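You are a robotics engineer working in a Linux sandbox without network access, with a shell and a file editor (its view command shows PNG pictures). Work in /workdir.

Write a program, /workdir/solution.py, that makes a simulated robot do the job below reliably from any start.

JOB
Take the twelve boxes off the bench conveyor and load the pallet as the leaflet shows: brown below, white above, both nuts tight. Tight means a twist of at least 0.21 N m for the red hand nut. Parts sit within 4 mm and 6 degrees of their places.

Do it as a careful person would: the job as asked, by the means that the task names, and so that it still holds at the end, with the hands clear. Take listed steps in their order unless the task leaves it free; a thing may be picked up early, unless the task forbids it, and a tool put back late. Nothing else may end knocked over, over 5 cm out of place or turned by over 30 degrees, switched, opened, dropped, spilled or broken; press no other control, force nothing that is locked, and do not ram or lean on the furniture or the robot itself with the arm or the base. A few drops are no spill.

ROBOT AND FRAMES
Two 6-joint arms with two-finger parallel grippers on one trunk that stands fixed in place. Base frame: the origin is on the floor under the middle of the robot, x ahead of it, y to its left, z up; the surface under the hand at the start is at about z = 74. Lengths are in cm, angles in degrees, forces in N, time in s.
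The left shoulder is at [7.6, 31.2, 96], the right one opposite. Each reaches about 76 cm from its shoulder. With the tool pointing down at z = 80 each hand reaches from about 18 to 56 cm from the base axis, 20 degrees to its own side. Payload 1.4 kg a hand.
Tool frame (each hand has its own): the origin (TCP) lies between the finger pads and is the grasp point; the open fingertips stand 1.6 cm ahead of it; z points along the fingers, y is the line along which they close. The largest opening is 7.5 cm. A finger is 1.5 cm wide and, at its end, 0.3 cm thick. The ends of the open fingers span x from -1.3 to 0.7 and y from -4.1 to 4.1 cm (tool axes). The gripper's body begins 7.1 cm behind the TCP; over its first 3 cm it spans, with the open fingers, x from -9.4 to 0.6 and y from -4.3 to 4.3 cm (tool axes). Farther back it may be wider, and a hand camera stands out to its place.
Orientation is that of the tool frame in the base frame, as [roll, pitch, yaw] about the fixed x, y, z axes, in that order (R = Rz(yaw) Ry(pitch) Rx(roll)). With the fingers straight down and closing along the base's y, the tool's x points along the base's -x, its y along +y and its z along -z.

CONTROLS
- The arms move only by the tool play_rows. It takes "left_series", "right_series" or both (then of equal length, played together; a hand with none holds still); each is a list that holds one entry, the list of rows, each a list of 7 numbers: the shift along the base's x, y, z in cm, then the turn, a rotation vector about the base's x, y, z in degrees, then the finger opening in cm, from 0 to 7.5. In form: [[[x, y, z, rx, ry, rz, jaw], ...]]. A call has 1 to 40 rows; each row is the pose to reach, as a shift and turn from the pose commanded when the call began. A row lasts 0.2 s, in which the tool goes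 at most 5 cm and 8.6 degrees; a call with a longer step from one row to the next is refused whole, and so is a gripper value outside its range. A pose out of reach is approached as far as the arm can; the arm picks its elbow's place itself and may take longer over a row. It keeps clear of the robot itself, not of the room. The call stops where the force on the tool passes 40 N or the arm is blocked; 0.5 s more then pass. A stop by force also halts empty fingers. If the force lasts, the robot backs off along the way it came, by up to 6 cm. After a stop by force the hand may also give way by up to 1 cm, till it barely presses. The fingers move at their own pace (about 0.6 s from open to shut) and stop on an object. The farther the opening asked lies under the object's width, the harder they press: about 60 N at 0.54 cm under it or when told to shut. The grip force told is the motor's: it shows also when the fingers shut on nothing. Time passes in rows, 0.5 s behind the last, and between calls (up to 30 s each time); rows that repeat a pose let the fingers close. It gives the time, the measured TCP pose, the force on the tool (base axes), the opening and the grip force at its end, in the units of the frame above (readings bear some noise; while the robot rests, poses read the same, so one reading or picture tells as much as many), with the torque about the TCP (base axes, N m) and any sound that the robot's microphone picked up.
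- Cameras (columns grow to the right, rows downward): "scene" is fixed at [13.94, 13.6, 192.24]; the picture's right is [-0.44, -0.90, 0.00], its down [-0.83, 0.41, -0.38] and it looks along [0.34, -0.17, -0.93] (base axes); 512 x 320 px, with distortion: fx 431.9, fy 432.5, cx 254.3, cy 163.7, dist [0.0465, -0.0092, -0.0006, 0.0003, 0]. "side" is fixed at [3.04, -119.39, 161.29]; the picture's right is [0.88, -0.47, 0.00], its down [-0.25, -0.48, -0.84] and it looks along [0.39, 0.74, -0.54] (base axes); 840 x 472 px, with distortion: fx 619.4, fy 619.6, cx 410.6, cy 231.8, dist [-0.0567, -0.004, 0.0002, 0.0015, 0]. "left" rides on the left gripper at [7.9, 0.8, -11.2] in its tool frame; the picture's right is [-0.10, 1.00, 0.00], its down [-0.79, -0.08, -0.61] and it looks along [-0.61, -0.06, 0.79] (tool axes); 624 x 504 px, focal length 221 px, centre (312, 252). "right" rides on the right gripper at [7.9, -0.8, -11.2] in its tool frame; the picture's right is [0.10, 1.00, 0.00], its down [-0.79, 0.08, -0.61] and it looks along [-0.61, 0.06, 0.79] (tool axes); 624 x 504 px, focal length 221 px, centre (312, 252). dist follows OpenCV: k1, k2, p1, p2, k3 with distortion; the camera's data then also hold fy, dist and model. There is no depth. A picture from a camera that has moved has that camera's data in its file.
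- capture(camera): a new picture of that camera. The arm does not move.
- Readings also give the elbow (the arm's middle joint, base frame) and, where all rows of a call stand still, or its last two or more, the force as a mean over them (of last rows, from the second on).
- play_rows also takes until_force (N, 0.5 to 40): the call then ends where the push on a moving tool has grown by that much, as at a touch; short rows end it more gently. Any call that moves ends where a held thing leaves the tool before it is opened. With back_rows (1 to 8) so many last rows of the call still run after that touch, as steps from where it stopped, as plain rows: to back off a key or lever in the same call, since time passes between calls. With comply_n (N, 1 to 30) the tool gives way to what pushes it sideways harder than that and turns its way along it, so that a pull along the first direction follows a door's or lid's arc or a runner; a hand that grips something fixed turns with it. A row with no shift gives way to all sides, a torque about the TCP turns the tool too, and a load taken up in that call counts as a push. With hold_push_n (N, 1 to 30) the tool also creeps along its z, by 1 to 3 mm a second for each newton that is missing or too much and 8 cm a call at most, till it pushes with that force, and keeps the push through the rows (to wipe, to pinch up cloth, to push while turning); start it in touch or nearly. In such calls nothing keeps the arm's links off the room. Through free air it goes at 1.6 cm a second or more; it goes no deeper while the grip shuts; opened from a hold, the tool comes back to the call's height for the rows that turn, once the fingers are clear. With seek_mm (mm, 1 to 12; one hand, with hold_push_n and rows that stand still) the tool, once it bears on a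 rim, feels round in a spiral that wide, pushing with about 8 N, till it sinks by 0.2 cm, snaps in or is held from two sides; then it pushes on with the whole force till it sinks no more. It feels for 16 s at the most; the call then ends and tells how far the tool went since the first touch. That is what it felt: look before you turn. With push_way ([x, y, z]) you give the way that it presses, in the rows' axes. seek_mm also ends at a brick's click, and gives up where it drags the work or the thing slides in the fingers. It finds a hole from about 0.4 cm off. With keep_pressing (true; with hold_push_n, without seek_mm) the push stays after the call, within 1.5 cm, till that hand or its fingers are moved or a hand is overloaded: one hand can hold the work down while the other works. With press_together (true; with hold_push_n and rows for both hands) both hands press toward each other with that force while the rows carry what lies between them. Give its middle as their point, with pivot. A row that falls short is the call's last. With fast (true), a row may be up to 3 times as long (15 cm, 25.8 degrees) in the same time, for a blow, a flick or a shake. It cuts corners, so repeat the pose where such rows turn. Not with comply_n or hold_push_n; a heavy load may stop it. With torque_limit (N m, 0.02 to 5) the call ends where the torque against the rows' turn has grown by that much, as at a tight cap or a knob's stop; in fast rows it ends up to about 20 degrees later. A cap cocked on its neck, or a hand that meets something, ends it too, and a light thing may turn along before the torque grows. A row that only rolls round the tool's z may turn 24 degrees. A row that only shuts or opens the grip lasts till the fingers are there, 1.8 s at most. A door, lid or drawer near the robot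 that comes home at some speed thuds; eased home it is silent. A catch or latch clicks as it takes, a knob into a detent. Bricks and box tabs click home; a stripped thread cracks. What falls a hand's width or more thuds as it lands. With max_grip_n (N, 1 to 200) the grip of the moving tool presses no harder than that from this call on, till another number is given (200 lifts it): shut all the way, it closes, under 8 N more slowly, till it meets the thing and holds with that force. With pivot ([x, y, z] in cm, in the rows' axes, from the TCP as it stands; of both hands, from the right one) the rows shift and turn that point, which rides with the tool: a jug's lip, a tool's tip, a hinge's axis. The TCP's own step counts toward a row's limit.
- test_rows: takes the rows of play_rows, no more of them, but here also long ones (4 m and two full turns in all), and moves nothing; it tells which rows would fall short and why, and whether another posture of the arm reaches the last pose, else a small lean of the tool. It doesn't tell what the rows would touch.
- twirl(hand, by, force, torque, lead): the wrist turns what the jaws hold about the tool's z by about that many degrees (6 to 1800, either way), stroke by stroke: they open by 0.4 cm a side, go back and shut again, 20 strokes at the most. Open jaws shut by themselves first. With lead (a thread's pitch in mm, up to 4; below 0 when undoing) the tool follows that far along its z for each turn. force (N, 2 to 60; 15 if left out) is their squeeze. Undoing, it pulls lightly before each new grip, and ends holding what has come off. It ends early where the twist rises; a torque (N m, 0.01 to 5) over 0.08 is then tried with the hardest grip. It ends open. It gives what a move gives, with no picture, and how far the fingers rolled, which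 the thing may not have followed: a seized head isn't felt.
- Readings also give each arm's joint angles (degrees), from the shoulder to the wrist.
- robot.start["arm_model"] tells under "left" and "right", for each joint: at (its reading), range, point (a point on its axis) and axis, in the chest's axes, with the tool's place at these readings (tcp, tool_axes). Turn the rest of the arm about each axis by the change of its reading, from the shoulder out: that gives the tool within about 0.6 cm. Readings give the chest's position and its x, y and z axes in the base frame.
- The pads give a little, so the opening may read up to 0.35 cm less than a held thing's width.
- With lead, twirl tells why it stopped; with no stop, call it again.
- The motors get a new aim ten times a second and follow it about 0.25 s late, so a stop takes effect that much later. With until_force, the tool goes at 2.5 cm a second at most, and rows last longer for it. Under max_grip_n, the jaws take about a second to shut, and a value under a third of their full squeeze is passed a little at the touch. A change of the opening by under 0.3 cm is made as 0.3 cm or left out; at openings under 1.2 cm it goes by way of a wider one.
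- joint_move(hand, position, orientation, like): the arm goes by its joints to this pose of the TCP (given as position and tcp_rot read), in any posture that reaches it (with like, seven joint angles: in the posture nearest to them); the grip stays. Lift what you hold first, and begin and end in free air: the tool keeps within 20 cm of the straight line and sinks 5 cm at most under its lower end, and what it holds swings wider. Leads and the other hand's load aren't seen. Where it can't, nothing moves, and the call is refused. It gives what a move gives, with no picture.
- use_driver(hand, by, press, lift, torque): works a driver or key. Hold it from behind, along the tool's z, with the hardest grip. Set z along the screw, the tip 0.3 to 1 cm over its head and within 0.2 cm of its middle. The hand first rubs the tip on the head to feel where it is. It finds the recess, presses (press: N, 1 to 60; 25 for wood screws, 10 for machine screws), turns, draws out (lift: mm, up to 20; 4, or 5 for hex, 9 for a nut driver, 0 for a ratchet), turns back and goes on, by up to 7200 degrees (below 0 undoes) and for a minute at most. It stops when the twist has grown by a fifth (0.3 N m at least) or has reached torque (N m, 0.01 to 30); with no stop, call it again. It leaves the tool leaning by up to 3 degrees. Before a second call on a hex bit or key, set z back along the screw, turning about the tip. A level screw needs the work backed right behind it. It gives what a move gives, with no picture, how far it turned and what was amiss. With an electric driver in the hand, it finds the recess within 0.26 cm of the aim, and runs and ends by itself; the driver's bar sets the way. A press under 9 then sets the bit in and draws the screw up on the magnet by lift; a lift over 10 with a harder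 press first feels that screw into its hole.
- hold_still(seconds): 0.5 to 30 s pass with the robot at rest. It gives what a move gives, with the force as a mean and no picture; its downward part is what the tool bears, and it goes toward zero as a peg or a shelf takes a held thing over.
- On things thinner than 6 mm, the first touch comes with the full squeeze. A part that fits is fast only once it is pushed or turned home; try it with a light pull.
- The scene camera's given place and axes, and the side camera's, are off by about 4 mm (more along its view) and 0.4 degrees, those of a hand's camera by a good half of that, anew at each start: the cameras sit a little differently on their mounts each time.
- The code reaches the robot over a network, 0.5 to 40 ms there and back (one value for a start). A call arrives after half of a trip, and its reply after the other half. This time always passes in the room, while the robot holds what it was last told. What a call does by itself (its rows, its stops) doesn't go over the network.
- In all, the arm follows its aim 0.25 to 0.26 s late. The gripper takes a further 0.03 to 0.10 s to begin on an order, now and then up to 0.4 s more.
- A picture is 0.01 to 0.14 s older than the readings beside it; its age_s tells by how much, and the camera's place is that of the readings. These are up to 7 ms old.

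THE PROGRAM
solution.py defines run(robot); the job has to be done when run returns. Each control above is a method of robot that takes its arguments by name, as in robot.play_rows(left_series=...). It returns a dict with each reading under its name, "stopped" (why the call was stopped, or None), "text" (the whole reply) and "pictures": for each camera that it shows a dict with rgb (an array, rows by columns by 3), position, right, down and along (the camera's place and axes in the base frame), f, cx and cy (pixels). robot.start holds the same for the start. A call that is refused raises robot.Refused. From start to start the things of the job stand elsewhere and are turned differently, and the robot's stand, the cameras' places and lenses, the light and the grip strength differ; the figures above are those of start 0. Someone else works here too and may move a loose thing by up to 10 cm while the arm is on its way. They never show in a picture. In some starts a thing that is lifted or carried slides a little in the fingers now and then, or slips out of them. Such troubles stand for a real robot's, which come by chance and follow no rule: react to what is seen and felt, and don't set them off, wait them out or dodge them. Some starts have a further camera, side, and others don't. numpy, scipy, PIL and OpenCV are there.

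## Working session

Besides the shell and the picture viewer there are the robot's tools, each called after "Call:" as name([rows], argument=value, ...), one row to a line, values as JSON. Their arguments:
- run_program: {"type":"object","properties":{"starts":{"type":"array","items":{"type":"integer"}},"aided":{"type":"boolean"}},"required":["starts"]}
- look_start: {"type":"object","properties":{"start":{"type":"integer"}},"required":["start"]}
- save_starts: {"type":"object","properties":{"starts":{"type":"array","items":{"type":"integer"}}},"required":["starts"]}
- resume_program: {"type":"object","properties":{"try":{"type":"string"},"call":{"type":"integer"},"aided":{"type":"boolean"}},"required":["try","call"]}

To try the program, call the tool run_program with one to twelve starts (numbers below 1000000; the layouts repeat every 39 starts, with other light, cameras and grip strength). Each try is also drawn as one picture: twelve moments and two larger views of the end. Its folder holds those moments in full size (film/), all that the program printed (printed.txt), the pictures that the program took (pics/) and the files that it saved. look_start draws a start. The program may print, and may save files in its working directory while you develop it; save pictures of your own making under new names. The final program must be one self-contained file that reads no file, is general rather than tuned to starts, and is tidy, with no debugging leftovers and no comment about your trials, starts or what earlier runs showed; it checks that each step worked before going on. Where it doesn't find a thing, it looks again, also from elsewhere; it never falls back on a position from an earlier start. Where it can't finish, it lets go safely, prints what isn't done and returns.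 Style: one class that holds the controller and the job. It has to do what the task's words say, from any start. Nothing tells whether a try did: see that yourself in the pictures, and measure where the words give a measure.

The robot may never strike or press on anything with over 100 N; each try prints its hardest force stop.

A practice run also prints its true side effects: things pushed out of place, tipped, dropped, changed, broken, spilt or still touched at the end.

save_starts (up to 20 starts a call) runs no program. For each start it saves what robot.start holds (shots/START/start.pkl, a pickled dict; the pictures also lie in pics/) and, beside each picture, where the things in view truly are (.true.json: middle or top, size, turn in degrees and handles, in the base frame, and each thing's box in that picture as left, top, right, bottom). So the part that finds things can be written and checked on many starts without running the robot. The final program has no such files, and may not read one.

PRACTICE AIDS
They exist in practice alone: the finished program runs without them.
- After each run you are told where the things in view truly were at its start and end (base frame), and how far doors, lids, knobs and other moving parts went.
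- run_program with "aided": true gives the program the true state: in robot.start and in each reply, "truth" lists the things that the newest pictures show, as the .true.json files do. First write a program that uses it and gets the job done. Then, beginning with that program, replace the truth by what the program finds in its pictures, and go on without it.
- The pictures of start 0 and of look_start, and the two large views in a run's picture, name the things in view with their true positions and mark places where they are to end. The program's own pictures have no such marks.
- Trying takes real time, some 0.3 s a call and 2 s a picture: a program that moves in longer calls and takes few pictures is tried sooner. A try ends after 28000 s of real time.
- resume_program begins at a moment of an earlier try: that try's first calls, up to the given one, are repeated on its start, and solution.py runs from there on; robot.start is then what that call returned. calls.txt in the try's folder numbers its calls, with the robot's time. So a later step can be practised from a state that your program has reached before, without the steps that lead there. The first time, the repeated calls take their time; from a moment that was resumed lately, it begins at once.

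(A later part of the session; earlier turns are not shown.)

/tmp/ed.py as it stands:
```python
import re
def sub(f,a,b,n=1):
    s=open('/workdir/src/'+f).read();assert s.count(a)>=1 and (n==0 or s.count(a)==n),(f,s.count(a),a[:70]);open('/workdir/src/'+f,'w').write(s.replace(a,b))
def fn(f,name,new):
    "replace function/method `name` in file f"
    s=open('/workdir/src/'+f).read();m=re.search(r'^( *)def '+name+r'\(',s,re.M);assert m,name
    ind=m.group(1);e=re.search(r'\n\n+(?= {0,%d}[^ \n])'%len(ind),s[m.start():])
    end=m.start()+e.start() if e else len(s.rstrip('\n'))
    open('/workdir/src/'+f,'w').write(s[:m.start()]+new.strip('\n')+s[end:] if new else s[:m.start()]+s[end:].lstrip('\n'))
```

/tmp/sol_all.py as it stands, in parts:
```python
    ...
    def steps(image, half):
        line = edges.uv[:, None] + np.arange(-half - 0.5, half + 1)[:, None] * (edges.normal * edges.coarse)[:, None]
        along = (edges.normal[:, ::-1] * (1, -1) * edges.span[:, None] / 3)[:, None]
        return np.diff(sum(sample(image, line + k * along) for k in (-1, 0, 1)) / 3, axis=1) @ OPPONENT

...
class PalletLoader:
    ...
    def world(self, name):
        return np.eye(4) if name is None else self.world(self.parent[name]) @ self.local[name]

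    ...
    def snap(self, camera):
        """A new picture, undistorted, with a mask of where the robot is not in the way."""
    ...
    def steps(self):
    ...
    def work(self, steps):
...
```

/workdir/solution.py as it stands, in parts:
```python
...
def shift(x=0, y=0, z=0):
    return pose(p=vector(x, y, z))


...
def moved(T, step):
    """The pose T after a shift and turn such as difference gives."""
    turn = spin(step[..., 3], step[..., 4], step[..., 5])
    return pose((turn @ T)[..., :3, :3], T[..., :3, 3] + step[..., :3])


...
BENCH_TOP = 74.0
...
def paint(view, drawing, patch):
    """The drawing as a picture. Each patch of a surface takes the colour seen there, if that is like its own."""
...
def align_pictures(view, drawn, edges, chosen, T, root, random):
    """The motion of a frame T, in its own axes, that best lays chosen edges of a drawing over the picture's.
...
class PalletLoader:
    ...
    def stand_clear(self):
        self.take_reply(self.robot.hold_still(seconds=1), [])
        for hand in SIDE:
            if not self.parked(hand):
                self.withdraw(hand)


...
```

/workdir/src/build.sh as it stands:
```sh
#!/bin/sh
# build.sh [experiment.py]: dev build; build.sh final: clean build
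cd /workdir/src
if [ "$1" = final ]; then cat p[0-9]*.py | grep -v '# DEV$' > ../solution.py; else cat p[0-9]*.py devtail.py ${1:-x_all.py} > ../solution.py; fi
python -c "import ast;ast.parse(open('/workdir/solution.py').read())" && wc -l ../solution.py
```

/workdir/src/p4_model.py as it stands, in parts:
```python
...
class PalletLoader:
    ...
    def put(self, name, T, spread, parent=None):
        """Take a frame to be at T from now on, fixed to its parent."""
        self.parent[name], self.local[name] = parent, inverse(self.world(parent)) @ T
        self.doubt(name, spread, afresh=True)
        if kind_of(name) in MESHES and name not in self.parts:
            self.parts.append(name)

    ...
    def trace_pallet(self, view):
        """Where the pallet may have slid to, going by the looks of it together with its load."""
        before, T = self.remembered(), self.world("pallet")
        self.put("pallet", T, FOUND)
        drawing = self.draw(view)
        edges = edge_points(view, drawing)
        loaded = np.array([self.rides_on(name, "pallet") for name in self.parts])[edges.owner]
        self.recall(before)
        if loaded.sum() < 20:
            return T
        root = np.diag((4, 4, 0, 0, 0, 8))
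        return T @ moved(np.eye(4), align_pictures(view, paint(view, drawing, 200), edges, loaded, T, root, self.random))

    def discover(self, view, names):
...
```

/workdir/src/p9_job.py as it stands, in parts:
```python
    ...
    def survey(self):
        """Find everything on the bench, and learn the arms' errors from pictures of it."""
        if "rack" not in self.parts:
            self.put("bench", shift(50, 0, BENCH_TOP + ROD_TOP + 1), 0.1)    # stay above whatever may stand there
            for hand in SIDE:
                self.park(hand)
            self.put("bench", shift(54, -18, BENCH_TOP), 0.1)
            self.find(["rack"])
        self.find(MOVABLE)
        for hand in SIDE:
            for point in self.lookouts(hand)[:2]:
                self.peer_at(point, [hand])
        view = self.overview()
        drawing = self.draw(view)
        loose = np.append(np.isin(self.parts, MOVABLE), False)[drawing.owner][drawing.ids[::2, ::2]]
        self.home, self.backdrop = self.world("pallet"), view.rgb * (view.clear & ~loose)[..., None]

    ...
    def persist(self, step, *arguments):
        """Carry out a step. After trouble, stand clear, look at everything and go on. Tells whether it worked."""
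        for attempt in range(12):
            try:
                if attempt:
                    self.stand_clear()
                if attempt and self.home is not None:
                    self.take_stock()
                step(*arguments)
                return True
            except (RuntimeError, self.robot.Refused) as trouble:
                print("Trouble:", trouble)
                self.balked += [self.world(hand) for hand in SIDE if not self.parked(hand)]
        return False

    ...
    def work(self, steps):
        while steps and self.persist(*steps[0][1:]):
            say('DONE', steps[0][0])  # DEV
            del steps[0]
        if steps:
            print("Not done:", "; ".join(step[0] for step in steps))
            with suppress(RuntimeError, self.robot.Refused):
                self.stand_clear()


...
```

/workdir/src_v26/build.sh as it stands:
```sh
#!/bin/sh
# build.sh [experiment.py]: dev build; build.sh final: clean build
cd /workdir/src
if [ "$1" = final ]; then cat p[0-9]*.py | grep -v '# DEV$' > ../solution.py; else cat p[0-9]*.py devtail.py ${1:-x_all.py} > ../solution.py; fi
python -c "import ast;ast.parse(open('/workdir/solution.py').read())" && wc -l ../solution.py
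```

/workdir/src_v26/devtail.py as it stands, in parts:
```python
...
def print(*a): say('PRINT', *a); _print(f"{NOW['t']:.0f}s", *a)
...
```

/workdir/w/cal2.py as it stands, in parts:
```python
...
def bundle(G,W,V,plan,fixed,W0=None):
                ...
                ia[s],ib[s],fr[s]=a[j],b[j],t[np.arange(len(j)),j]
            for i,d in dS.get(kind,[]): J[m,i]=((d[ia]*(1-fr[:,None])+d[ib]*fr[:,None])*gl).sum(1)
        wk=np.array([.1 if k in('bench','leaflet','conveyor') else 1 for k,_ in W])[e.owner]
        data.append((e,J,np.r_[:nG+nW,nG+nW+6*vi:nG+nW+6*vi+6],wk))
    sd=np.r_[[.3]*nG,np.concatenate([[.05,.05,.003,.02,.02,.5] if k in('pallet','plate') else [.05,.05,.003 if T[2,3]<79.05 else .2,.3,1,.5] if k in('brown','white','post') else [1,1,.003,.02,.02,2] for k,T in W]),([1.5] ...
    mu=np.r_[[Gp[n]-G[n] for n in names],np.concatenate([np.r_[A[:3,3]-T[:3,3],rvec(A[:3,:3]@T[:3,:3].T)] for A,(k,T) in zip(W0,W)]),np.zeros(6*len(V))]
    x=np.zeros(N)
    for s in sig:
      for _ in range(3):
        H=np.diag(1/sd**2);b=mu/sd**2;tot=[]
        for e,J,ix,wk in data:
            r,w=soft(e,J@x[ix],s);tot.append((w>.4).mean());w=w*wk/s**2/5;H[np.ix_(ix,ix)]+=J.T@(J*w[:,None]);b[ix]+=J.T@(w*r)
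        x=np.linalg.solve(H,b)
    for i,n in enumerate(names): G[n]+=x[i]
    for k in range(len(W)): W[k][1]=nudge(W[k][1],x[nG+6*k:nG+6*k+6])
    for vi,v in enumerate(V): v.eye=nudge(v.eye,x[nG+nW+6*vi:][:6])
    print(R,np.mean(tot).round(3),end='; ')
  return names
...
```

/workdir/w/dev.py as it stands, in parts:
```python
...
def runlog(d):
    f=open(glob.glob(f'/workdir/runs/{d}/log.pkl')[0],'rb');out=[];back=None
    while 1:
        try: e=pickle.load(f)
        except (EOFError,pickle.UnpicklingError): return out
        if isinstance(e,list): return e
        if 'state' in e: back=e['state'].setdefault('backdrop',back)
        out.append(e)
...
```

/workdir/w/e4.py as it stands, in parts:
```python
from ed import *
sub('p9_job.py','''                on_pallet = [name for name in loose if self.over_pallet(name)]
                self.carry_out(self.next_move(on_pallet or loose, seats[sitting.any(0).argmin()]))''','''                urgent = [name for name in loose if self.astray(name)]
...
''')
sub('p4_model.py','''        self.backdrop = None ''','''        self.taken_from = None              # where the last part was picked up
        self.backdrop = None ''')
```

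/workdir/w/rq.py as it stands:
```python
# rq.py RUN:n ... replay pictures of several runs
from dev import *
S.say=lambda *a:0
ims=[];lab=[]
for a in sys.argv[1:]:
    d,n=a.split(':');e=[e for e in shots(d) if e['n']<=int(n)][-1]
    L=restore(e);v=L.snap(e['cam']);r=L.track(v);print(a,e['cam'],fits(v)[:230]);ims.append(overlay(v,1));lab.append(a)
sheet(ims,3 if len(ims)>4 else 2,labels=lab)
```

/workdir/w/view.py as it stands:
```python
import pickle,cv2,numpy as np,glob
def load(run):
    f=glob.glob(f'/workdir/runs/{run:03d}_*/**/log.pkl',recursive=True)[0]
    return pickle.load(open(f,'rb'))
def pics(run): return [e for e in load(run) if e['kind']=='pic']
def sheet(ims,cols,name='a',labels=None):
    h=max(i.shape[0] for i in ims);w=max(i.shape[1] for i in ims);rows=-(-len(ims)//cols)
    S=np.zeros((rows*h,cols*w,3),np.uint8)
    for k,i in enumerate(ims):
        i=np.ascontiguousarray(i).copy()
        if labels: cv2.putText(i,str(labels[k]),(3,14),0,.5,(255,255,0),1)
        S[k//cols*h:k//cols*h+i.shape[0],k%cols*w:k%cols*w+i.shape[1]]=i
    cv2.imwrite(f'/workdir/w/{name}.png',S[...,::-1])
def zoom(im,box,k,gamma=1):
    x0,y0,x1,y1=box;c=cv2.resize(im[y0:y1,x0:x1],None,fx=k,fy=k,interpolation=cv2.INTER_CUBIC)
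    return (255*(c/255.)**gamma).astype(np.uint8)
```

View /workdir/w/a.png

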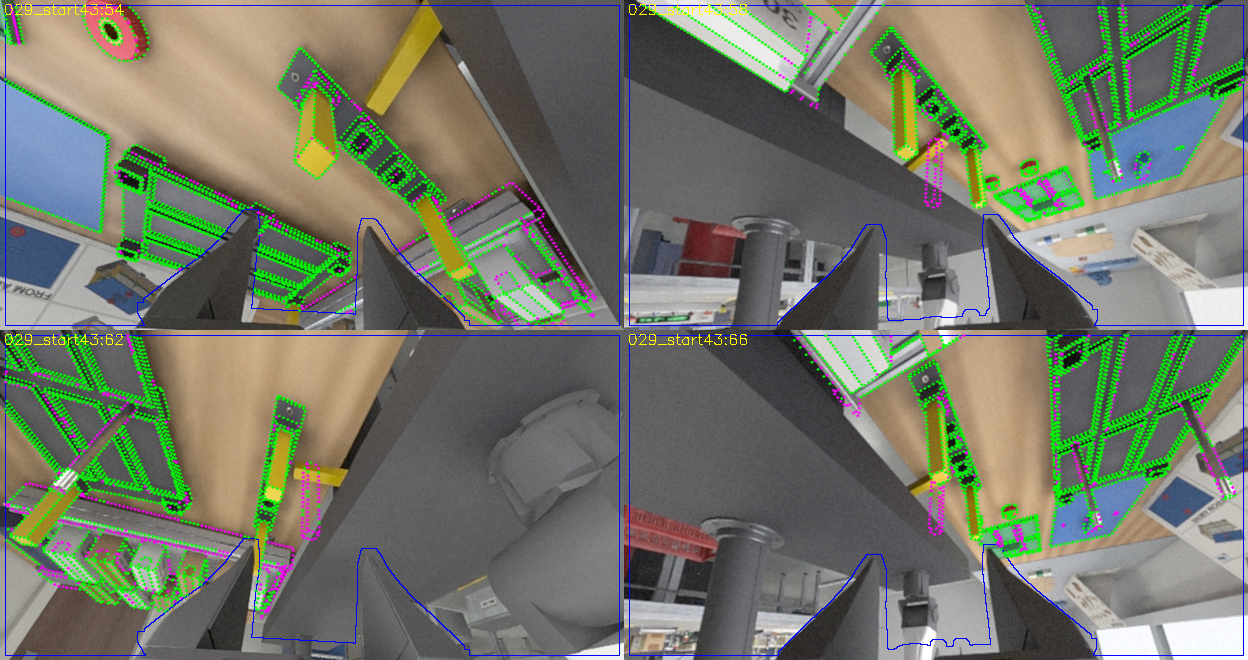

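```bash
cd /workdir/w; awk '{n=substr($2,2)+0} n>=72 && n<=83' ../runs/029_start40/log.txt | cut -c1-200; awk '{n=substr($2,2)+0} n>=165' ../runs/029_start59/log.txt | grep -v "round\|settled\|ROBOT" | cut -c1-180 | head -64; python - <<'E'
from dev import *
for e in runlog('029_start40'):
    if e['n'] in (80,82,84) and e['kind']=='move':
        print(e['n'],e['name'],e['reply']['right_joint angles'],e['reply']['right_position'],e['reply']['right_tcp_rot'],e['reply']['right_wrist_force'],len(e['kw'].get('right_series',[[]])[0]),e['reply']['text'][-300:] if e['n']==82 else '')
E
python rq.py 029_start40:81 029_start40:83
```

```text
170 #73     round post 3 3 [0.83 0.83 0.8 ]
170 #73     round post 3 3 [0.83 0.83 0.79]
170 #73     round post 3 5 [0.83 0.83 0.82]
170 #73   SEARCH post 3 1 [0.76 0.64] [ 34.37 -14.54  74.81] [0.51 0.86 0.  ] moved 6.3
181 #75     round post 3 3 [0.82 0.81 0.77]
181 #75     round post 3 3 [0.82 0.81 0.77]
181 #75     round post 3 5 [0.81 0.8  0.79]
181 #75   SEARCH post 3 2 [0.75 0.65 0.73] [ 34.4  -14.49  74.78] [0.51 0.86 0.  ] moved 6.31
181 #75 MOVE right post 3 [ 31.52 -19.35] -> None [ 29.05 -74.14] cost 24.84 grip [-1.21  0.    3.36] [ 0.99  0.   -0.14] pitch 0.0 open 3.8
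181 #75 RSS 216
203 #77   look {'post 3': [76.0, 0.58]} bad []
205 #78   at grip [ 0.03 -0.01  0.07  0.05  0.08 -0.12]
206 #79   closed 1.52 35.1
208 #81   lifted 1.52 in hand [ 0.   -0.03 -0.08 -0.05 -2.75  0.13] trim [ 0.04 -0.16 -0.22  0.1  -0.02 -0.07]
208 #81   place 4.55 [0. 0. 0. 0. 0. 0.] 3.72
237 #83   REALIGN 0 0.02 0 True
237 #83   REALIGN 0.3 0.0 0 False
237 #83   REALIGN 0.6 0.02 0 False
237 #83 PRINT Trouble: the right camera does not see what it should
390 #165   home [-0.14  0.09  0.02  0.15 -0.22  0.01]
393 #169   look {'lid': [249.0, 0.68]} bad []
393 #169   sits True [-0.08  0.06  0.07  0.1   0.48  0.17]
396 #171   look {'lid': [228.0, 0.69]} bad []
396 #171 DONE lay the lid on
396 #171 MOVE right nut 2 [ 25.34 -23.49] -> pallet [ 0.   -5.61] cost 5.79 grip [0.   0.33 2.1 ] [ 0.   -0.41 -0.91] pitch 0.0 open 5.28
400 #173   look {'nut 2': [44.0, 0.68]} bad []
402 #174   at grip [-0.13 -0.05 -0.01  0.17 -0.18  0.1 ]
403 #175   closed 2.88 38.6
404 #177   lifted 2.88 in hand [ 0.05  0.04 -0.06  0.04 -1.26  0.09] trim [-0.09 -0.09 -0.22  0.19  0.    0.04]
404 #177   place 1.35 [  0.   0.   0.   0.   0. 105.] 5.08
408 #178 DROP nut 2 7 [28.07, -21.28, 92.44]
409 #179 PRINT Trouble: the right arm was stopped: dropped for practice
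420 #186   STOCK {'nut 2': -1}
424 #188   SEARCH nut 2 1 [0.55 0.24] [ 29.27 -20.8   75.75] [-0.26 -0.61  0.75] moved 15.4
436 #190   SEARCH nut 2 2 [0.52 0.21 0.43] [ 29.41 -21.1   75.45] [-0.21 -0.66  0.72] moved 15.65
436 #190 RSS 172
448 #192   SEARCH nut 2 3 [0.62 0.18 0.41 0.18] [ 29.41 -21.1   75.45] [-0.21 -0.66  0.72] moved 15.65
464 #194   SEARCH nut 2 4 [0.55 0.47 0.19 0.42] [ 29.42 -21.04  75.44] [-0.19 -0.64  0.74] moved 15.68
464 #194 MOVE right nut 2 [ 29.58 -20.51] -> pallet [ 0.   -5.61] cost 3.93 grip [-0.06  0.21  2.07] [ 0.07 -0.27 -0.96] pitch 0.0 open 5.28
483 #196   look {'nut 2': [52.0, 0.18]} bad ['nut 2']
483 #196   REFIT nut 2 0.18 [0. 0. 0. 0. 0. 0.]
483 #196 PRINT Trouble: nut 2 is not where it was
492 #200   STOCK {'nut 2': np.float64(0.54)}
496 #202   SEARCH nut 2 1 [0.53 0.21] [ 29.37 -20.89  75.38] [-0.19 -0.64  0.74] moved 0.01
507 #204   SEARCH nut 2 2 [0.55 0.19 0.46] [ 29.43 -21.04  75.4 ] [-0.17 -0.65  0.74] moved 0.15
519 #206   SEARCH nut 2 3 [0.44 0.21 0.5  0.23] [ 29.43 -21.04  75.4 ] [-0.17 -0.65  0.74] moved 0.15
544 #210   SEARCH nut 2 4 [0.52 0.5  0.23] [ 29.44 -21.05  75.39] [-0.17 -0.65  0.74] moved 0.15
559 #212   SEARCH nut 2 5 [0.52 0.26] [ 29.44 -21.04  75.39] [-0.17 -0.65  0.74] moved 0.15
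584 #216   SEARCH nut 2 6 [0.5  0.55] [ 29.35 -21.19  75.42] [-0.14 -0.65  0.74] moved 0.29
584 #216 MOVE right nut 2 [ 29.47 -20.65] -> pallet [ 0.   -5.61] cost 3.84 grip [-0.08  0.31  2.1 ] [ 0.11 -0.39 -0.91] pitch 0.0 open 5.28
597 #218   look {'nut 2': [53.0, 0.47]} bad []
597 #218   REFIT nut 2 0.48 [0. 0. 0. 0. 0. 0.]
601 #219   at grip [ 0.01 -0.05  0.01  0.06  0.12 -0.13]
602 #220   closed 2.72 31.4
604 #222   lifted 2.72 in hand [ 0. -0.  0.  0. -0. -0.] trim [-0.05  0.16 -0.06 -0.17 -0.05 -0.12]
604 #222   place 1.27 [ 0.  0.  0.  0.  0. 90.] 4.92
615 #224   look {'nut 2': [40.0, 0.17], 'pallet': [15.0, 0.63]} bad ['nut 2']
615 #224   hover [-0.12 -0.08  2.2  -0.36  0.11 -0.08] slid [-0. -0. -0.  0.  0.  0.]
623 #228   down [-0.09  0.43  0.58  1.3  -0.39  0.19]
626 #229   wiggled [-0.12  0.41  0.55  1.29 -0.3   0.24]
628 #231   look {'nut 2': [41.0, 0.16], 'pallet': [15.0, 0.61]} bad ['nut 2']
628 #231   REGRIP nut 2 0.64 [ -0.86   0.01   0.19   2.95 -45.54  -1.11]
628 #231   hover [ -0.16  -0.11   0.85 -44.56  -7.2    2.79] slid [ -0.86   0.01   0.19   2.95 -45.54  -1.11]
642 #237   down [ 0.22 -0.31  3.35  0.17 -0.29 -1.02]
646 #238   wiggled [ 0.27 -0.29  3.84  1.63 -0.99 -1.15]
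647 #240   look {'nut 2': [42.0, 0.69], 'pallet': [22.0, 0.67]} bad []
647 #240   hover [ 0.38 -0.98  4.45 -1.04 -2.26 -1.5 ] slid [ 0.02  0.02 -0.09  0.23 -2.87 -0.01]
656 #246   down [ 0.34 -0.1   3.94  0.76 -1.86 -0.12]
660 #247   wiggled [ 0.5  -0.1   4.54  2.15 -1.77 -0.76]
661 #249   look {'nut 2': [42.0, 0.7], 'pallet': [22.0, 0.68]} bad []
661 #249   hover [ 0.45 -0.23  5.16  2.62 -3.4  -1.4 ] slid [ 0.02  0.01 -0.04  0.08 -0.01  0.01]
670 #255   down [ 0.11  0.46  3.94  0.68 -3.34 -0.06]
674 #256   wiggled [ 0.29  0.37  4.43  2.02 -3.3  -0.38]
676 #258   look {'nut 2': [43.0, 0.71], 'pallet': [24.0, 0.67]} bad []
676 #258   hover [ 0.23  0.07  5.15  2.09 -4.47 -0.32] slid [ 0.01  0.   -0.02  0.04 -0.31 -0.07]
685 #264   down [ 0.19  0.27  4.14  1.44 -2.9  -0.12]
689 #265   wiggled [ 0.44  0.28  4.31  2.37 -2.66 -0.71]
691 #267   look {'nut 2': [43.0, 0.7], 'pallet': [22.0, 0.67]} bad []
691 #267   hover [ 0.46  0.04  5.23  3.19 -2.99 -0.84] slid [-0.   -0.    0.01  0.05  0.34  0.02]
700 #273   down [ 0.32 -0.35  4.04  1.63 -2.8  -0.31]
704 #274   wiggled [ 0.38 -0.37  4.19  2.5  -2.97 -0.84]
705 #276   look {'nut 2': [43.0, 0.7], 'pallet': [23.0, 0.67]} bad []
705 #276   hover [ 0.35  0.13  5.07  1.77 -3.75 -0.45] slid [ 0.01  0.   -0.01  0.05 -0.37 -0.08]
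80 play_rows [30.4, 35.0, 0.0, 105.2, 47.3, 94.0, -25.4] [33.76, -17.24, 79.53] [-179.6, -8.4, -124.0] [-0.6, 0.3, -1.0] 5 
82 play_rows [-79.8, 51.5, 0.0, 114.8, -52.0, 30.6, -19.6] [27.88, -75.07, 79.25] [172.3, 77.8, 154.0] [0.2, 0.5, 0.1] 32 ng: 1.52
right_gripper_force: 34.7
right_joint angles: [-79.8, 51.5, 0.0, 114.8, -52.0, 30.6, -19.6]
right_elbow: [10.01, -52.3, 112.51]
right joints allow a turn about the tool's z of: [140.0, -100.0]
chest position: [-0.01, 0.0, 96.0]
chest axes: [[1.0, 0.0, 0.0], [0.0, 1.0, 0.0], [0.0, 0.0, 1.0]]
84 hold_still [-79.8, 51.5, 0.0, 114.8, -52.0, 30.6, -19.6] [27.89, -75.07, 79.25] [172.3, 77.8, 154.0] [-0.2, 0.8, 0.5] 0 
029_start40:81 right pallet:1692/.59/.97 rack:546/.70/.98 nut1:68/.65/.97 post3:28/.71/.97 nut2:10/.63/.91 post4:8/.49/.94 conveyor:102/.58/.66
029_start40:83 right plate:283/.14/.17 lid:119/.00/.01 post3:28/.09/.86 post2:17/.44/.63
```

View /workdir/w/a.png

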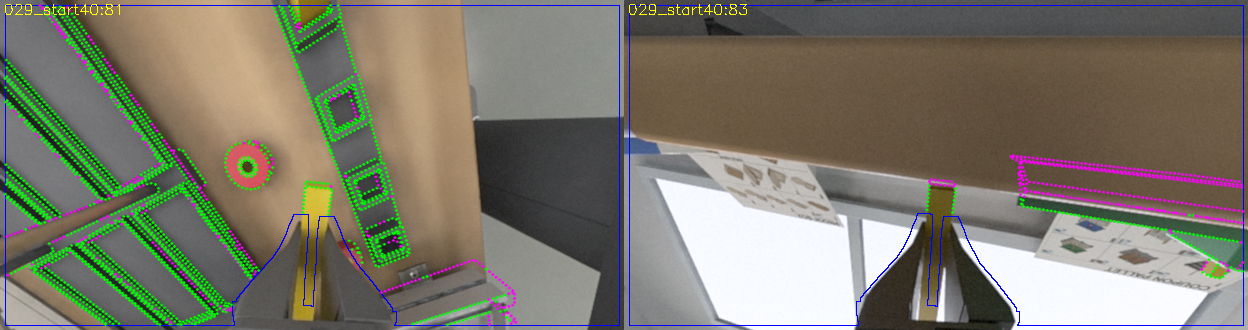

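```bash
cd /workdir/w; cat mkres.py; cat ../src/x3.py ../src/x4.py; for s in 41 50; do tail -2 ../runs/028_start$s/log.txt | cut -c1-150; tail -2 ../runs/028_start$s/calls.txt | cut -c1-150; done; grep -B12 "nut . holds" ../runs/028_start41/log.txt | cut -c1-150
```

```text
# mkres.py RUN n experiment.py : build a solution that starts from the model state at picture n of RUN
from dev import *
import base64,zlib,os
d,n,x=sys.argv[1],int(sys.argv[2]),sys.argv[3]
e=[e for e in shots(d) if e['n']==n][0];st=dict(e['state'])
if st.get('backdrop') is not None: st['backdrop']=cv2.imencode('.jpg',st['backdrop'].clip(0,255).astype(np.uint8),[cv2.IMWRITE_JPEG_QUALITY,97])[1]
C=st.pop('covariance');w,V=np.linalg.eigh(C);st['root']=np.linalg.cholesky(V*w.clip(1e-9)@V.T).astype(np.float32)
blob=base64.b85encode(zlib.compress(pickle.dumps(st),9)).decode()
open('/workdir/src/_res.py','w').write(f'''
def resume(L):
    import base64,zlib
    st=_pk.loads(zlib.decompress(base64.b85decode({blob!r})));R=st.pop('root').astype(float);st['covariance']=R@R.T
    if st.get('backdrop') is not None: st['backdrop']=cv2.imdecode(st['backdrop'],1).astype(np.float32)
    L.__dict__.update(st);NOW['n']={n}
'''+open('/workdir/src/'+x).read()+'\ndef run(robot): dev_run(robot, lambda L:(resume(L),job(L)))\n')
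os.system('/workdir/src/build.sh _res.py; ls -la /workdir/solution.py')
def job(L):
    L.work(L.steps()[7:]); L.snap('scene')
def job(L):
    hand = 'right'; rnd = np.random.default_rng(1); out = []
    L.put("bench", shift(50, 0, 90), 0.1); L.park('left')
    q = rnd.uniform(JOINT_MIN, JOINT_MAX, (200000, 6)); T = forward(hand, q)
    ok = (T[:, 2, 3] > 75) & (T[:, 2, 3] < 92) & (T[:, 0, 3] > 17) & (T[:, 2, 2] < -.5) & (q[:, 2] > 115) & (np.abs(q[:, 0]) < 85)
    q, T = q[ok][:3000], T[ok][:3000]
    g = clearance(*L.arm_spheres(hand, q, 5), L.solids(L.parts)); k = np.flatnonzero((g > -1.5) & ((g < 5) | (q[:, 2] > 140)))[:450]
    for i in k:
        r = L.robot.r.test_rows(right_series=[[difference(L.command[hand], T[i]).tolist() + [5]]])
        out.append((q[i], g[i], r['text']))
    _pk.dump(out, open('tests.pkl', 'wb'))
1579 #869 DONE put the pallet back
1581 #870 DONE clear the hands
870 1580.7 s hold_still
871 1580.7 s capture
1452 #777 DONE put the pallet back
1454 #778 DONE clear the hands
778 1453.7 s hold_still
779 1453.7 s capture
1280 #666   turn 20 [ 0.   -0.03 -0.02 -0.37 -0.33  1.14] [-0.03  0.07  0.09] 0.13 2.73
1282 #667   turn 24 [ 0.    0.04  0.01 -0.46 -0.4   2.41] [0.08 0.19 0.27] 0.31 2.73
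1290 #670   closed 2.76 53.0
1290 #671   turn 1 [ 0.04 -0.2   0.02 -0.07 -0.13  2.53] [0.01 0.14 0.44] 0.4 2.76
1291 #672   turn 2 [-0.03 -0.09  0.   -0.44 -0.1   3.71] [0.13 0.28 0.57] 0.55 2.76
1293 #675   look {'pallet': [0.0, 0.61]} bad []
1293 #675   height 2175.0 [ 0.07  0.02 -0.03]
1295 #676   closed 2.81 53.2
1296 #677   turn 1 [-0.02 -0.12 -0.09 -0.28 -0.3   1.19] [ 0.15 -0.11  0.27] 0.22 2.73
1296 #678   turn 2 [ 0.02 -0.26 -0.06 -0.36  0.06  3.73] [ 0.16 -0.15  0.54] 0.54 2.73
1299 #681   look {'pallet': [6.0, 0.62]} bad []
1299 #681   height 2190.0 [ 0.07  0.02 -0.01]
1301 #682 PRINT nut 2 holds a twist of 0.54 N m
--
1533 #832   turn 8 [ 0.02  0.22 -0.15  0.13 -0.28  0.67] [-0.14  0.17  0.07] 0.08 2.73
1534 #833   turn 12 [-0.    0.17 -0.19  0.09  0.16  1.43] [-0.08  0.15  0.22] 0.21 2.73
1540 #836   closed 2.73 53.1
1540 #837   turn 1 [-0.03  0.22  0.03  0.43 -0.56  1.75] [-0.04  0.04  0.37] 0.31 2.73
1541 #838   turn 2 [-0.06  0.29  0.04  0.28 -0.63  2.61] [0.18 0.14 0.59] 0.48 2.73
1544 #841   look {'pallet': [0.0, 0.57]} bad []
1544 #841   height 2175.0 [0.01 0.02 0.11]
1545 #842   closed 2.86 52.7
1546 #843   turn 1 [-0.01  0.3   0.06  0.43 -0.29  1.64] [ 0.01 -0.13  0.21] 0.22 2.78
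1547 #844   turn 2 [-0.07  0.26  0.13  0.31 -0.81  2.71] [0.08 0.43 0.64] 0.52 2.7
1549 #847   look {'pallet': [0.0, 0.59]} bad []
1549 #847   height 2190.0 [0.06 0.02 0.09]
1551 #848 PRINT nut 1 holds a twist of 0.52 N m
```

```bash
cd /workdir/w; cat > ../src/x7.py <<'E'
def job(L):
    L.home = L.world('pallet'); L.work(L.steps()[8:10] + L.steps()[-1:]); L.snap('scene')
E
grep -c HAUL ../runs/028_*/log.txt; tail -1 ../runs/028_start42/calls.txt; python mkres.py 028_start41 847 x7.py
```

```text
../runs/028_start41/log.txt:3
../runs/028_start42/log.txt:3
../runs/028_start46/log.txt:4
../runs/028_start50/log.txt:2
../runs/028_start53/log.txt:2
../runs/028_start56/log.txt:3
../runs/028_start58/log.txt:3
../runs/028_start68/log.txt:2
../runs/028_start77/log.txt:4
../runs/028_start90/log.txt:2
787 1439.9 s capture
1983 ../solution.py
-rw-r--r-- 1 agent agent 329882 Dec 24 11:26 /workdir/solution.py
```

Call:
resume_program(try="028_start41", call=846, aided=true)

```text
start 41: the program ran to its end; ended at 1591 s after 32 calls; force stops 0; side effects: none; picture: runs/030_start41/film.png
truly, at the start (base frame, cm): transit pallet middle [59.5, -15.4, 81.8], turned -91.0 degrees; brown coupon box middle [37.3, 22.9, 81.7], turned -90.0 degrees; white coupon box middle [44.1, 22.9, 81.7], turned -82.0 degrees; white coupon box middle [50.4, 22.7, 81.7], turned -90.0 degrees; brown coupon box middle [56.4, 22.6, 81.7], turned -89.0 degrees; white coupon box middle [62.9, 23.1, 81.7], turned -89.0 degrees; brown coupon box middle [69.3, 22.8, 81.7], turned -91.0 degrees; white coupon box middle [37.9, 10.6, 81.7], turned -93.0 degrees; brown coupon box middle [44.7, 10.3, 81.7], turned -89.0 degrees; brown coupon box middle [50.1, 11.2, 81.7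], turned -91.0 degrees; white coupon box middle [56.5, 10.9, 81.7], turned -90.0 degrees; brown coupon box middle [62.4, 10.8, 81.7], turned -91.0 degrees; white coupon box middle [69.6, 10.4, 81.7], turned -98.0 degrees; layer plate middle [41.4, -46.3, 75.8], turned -92.0 degrees; corner post middle [39.0, -2.7, 80.2], turned -90.0 degrees; corner post middle [39.0, -7.9, 80.2], turned -90.0 degrees
truly, at the end (base frame, cm): transit pallet middle [51.4, -16.6, 81.8], turned -96.0 degrees; brown coupon box middle [52.0, -10.6, 78.9], turned -96.0 degrees; white coupon box middle [51.0, -22.8, 84.7], turned -95.0 degrees; white coupon box middle [46.5, -10.0, 84.7], turned -96.0 degrees; brown coupon box middle [50.9, -22.7, 78.9], turned 84.0 degrees; white coupon box middle [57.8, -11.2, 84.7], turned 84.0 degrees; brown coupon box middle [45.3, -22.2, 78.9], turned 84.0 degrees; white coupon box middle [56.6, -23.2, 84.7], turned -96.0 degrees; brown coupon box middle [57.6, -10.9, 78.9], turned -96.0 degrees; brown coupon box middle [56.4, -23.3, 78.9], turned -96.0 degrees; white coupon box middle [52.1, -10.6, 84.7], turned -95.0 degrees; brown coupon box middle [46.5, -9.9, 78.9], turned -96.0 degrees; white coupon box middle [45.3, -22.4, 84.7], turned 84.0 degrees; layer plate middle [51.5, -16.7, 83.4], turned -96.0 degrees; corner post middle [46.1, -3.1, 81.9], turned -96.0 degrees; corner post middle [59.2, -4.4, 81.8], turned -95.0 degrees
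1566s nut 2 holds a twist of 0.51 N m
1584s nut 1 holds a twist of 0.52 N m
wall 73 cpu 5 MB 156
```

```bash
cd /workdir/w; cut -c1-140 ../runs/030_start41/log.txt | grep "turn\|PRINT"
```

```text
1558 #852   turn 4 [ 0.03  0.03 -0.36 -0.77  0.43  4.75] [0.   0.18 0.74] 0.71 2.73
1563 #857   turn 1 [ 0.04 -0.03 -0.23 -0.    0.05  3.26] [0.   0.14 0.54] 0.51 2.91
1566 #861 PRINT nut 2 holds a twist of 0.51 N m
1575 #866   turn 4 [ 0.14  0.35 -0.3   0.06 -0.74  4.32] [0.14 0.61 0.89] 0.76 2.73
1580 #871   turn 1 [-0.01  0.23 -0.14  0.12 -0.72  2.82] [0.03 0.15 0.63] 0.52 2.91
1584 #875 PRINT nut 1 holds a twist of 0.52 N m
```

```bash
cd /workdir/w; cat > ../src/x7.py <<'E'
SNUG = -1
def job(L):
    L.home = L.world('pallet'); L.work(L.steps()[8:10] + L.steps()[-1:]); L.snap('scene')
E
python mkres.py 028_start41 847 x7.py
```

```text
1984 ../solution.py
-rw-r--r-- 1 agent agent 329892 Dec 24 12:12 /workdir/solution.py
```

Call:
resume_program(try="028_start41", call=846)

```text
start 41: the program ran to its end; ended at 1597 s after 40 calls; force stops 0; side effects: none; picture: runs/031_start41/film.png
truly, at the start (base frame, cm): transit pallet middle [59.5, -15.4, 81.8], turned -91.0 degrees; brown coupon box middle [37.3, 22.9, 81.7], turned -90.0 degrees; white coupon box middle [44.1, 22.9, 81.7], turned -82.0 degrees; white coupon box middle [50.4, 22.7, 81.7], turned -90.0 degrees; brown coupon box middle [56.4, 22.6, 81.7], turned -89.0 degrees; white coupon box middle [62.9, 23.1, 81.7], turned -89.0 degrees; brown coupon box middle [69.3, 22.8, 81.7], turned -91.0 degrees; white coupon box middle [37.9, 10.6, 81.7], turned -93.0 degrees; brown coupon box middle [44.7, 10.3, 81.7], turned -89.0 degrees; brown coupon box middle [50.1,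 11.2, 81.7], turned -91.0 degrees; white coupon box middle [56.5, 10.9, 81.7], turned -90.0 degrees; brown coupon box middle [62.4, 10.8, 81.7], turned -91.0 degrees; white coupon box middle [69.6, 10.4, 81.7], turned -98.0 degrees; layer plate middle [41.4, -46.3, 75.8], turned -92.0 degrees; corner post middle [39.0, -2.7, 80.2], turned -90.0 degrees; corner post middle [39.0, -7.9, 80.2], turned -90.0 degrees
truly, at the end (base frame, cm): transit pallet middle [51.4, -16.6, 81.8], turned -96.0 degrees; brown coupon box middle [52.0, -10.6, 78.9], turned -96.0 degrees; white coupon box middle [46.5, -10.0, 84.7], turned -96.0 degrees; brown coupon box middle [45.3, -22.2, 78.9], turned 84.0 degrees; brown coupon box middle [57.6, -10.9, 78.9], turned -96.0 degrees; brown coupon box middle [46.5, -9.9, 78.9], turned -96.0 degrees; white coupon box middle [45.3, -22.4, 84.7], turned 84.0 degrees; layer plate middle [51.5, -16.7, 83.4], turned -96.0 degrees; corner post middle [46.1, -3.1, 81.9], turned -96.0 degrees; corner post middle [59.2, -4.4, 81.8], turned -95.0 degrees; corner post middle [43.6, -28.7, 81.9], turned 84.0 degrees; top plate middle [51.4, -16.5, 89.0], turned 85.0 degrees; red hand nut middle [45.8, -16.0, 88.9], turned -16.0 degrees; red hand nut middle [57.0, -17.1, 88.9], turned 111.0 degrees
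1569s nut 2 holds a twist of 0.52 N m
1589s nut 1 holds a twist of 0.48 N m
wall 88 cpu 3 MB 156
```

```bash
cd /workdir/w; cut -c1-140 ../runs/031_start41/log.txt | grep "turn\|PRINT"
```

```text
1556 #852   turn 1 [ 0.05 -0.06 -0.03 -0.29  0.18  2.16] [-0.24  0.17  0.31] 0.31 2.86
1557 #853   turn 2 [-0.02  0.18 -0.08  0.09  0.12  0.88] [-0.21  0.35  0.13] 0.13 2.73
1558 #854   turn 3 [ 0.02  0.2  -0.08  0.09  0.05  3.48] [-0.02  0.2   0.52] 0.51 2.7
1563 #859   turn 1 [ 0.06  0.09 -0.02 -0.18 -0.23  2.49] [-0.03  0.13  0.43] 0.4 2.86
1564 #860   turn 2 [-0.03  0.22 -0.07 -0.07 -0.2   0.98] [-0.15  0.13  0.06] 0.1 2.76
1564 #861   turn 3 [-0.03  0.33 -0.08  0.07 -0.02  3.39] [ 0.24 -0.18  0.55] 0.52 2.7
1569 #865 PRINT nut 2 holds a twist of 0.52 N m
1577 #870   turn 1 [ 0.09  0.26  0.03  0.47 -0.44  1.54] [-0.01 -0.21  0.16] 0.19 2.78
1578 #871   turn 2 [ 0.04  0.3   0.03  0.14 -0.43  2.27] [0.13 0.18 0.5 ] 0.41 2.7
1578 #872   turn 3 [ 0.06  0.23 -0.06  0.13 -0.44  3.49] [ 0.03 -0.06  0.56] 0.53 2.7
1583 #877   turn 1 [-0.07  0.19 -0.13  0.17 -0.26  1.92] [0.11 0.42 0.55] 0.41 2.89
1584 #878   turn 2 [-0.02  0.32 -0.22  0.41 -0.25  0.5 ] [ 0.08 -0.2   0.03] 0.05 2.78
1585 #879   turn 3 [-0.    0.25 -0.19 -0.1  -0.29  3.02] [0.09 0.09 0.53] 0.48 2.73
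1589 #883 PRINT nut 1 holds a twist of 0.48 N m
```

```bash
cd /workdir/w; python - <<'E'
from ed import *
sub('p4_model.py','''        root = np.diag((4, 4, 0, 0, 0, 8))
        return T @ moved(np.eye(4), align_pictures(view, paint(view, drawing, 200), edges, loaded, T, root, self.random))
''','''        drawn, root = paint(view, drawing, 200), np.diag((4, 4, 0, 0, 0, 8))
        return T @ moved(np.eye(4), align_pictures(view, drawn, edges, loaded, T, root, self.random))
''')
sub('p9_job.py','''            self.put("bench", shift(54, -18, BENCH_TOP), 0.1)
''','''            self.put("bench", shift(54, -18, BENCH_TOP), 0.1)    # only a background, till the rack tells its place
''')
sub('p9_job.py','''            except (RuntimeError, self.robot.Refused) as trouble:''','''            except (RuntimeError, ValueError, self.robot.Refused) as trouble:''')
sub('p9_job.py','''            with suppress(RuntimeError, self.robot.Refused):
                self.stand_clear()''','''            for _ in range(3):
                with suppress(RuntimeError, ValueError, self.robot.Refused):
                    self.stand_clear()''')
E
cd ../src; rm -rf ../src_v29; cp -r ../src ../src_v29; ./build.sh final; awk 'length>120' ../solution.py; grep -n "say\|DEV\|truth" ../solution.py
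```

```text
1896 ../solution.py
```

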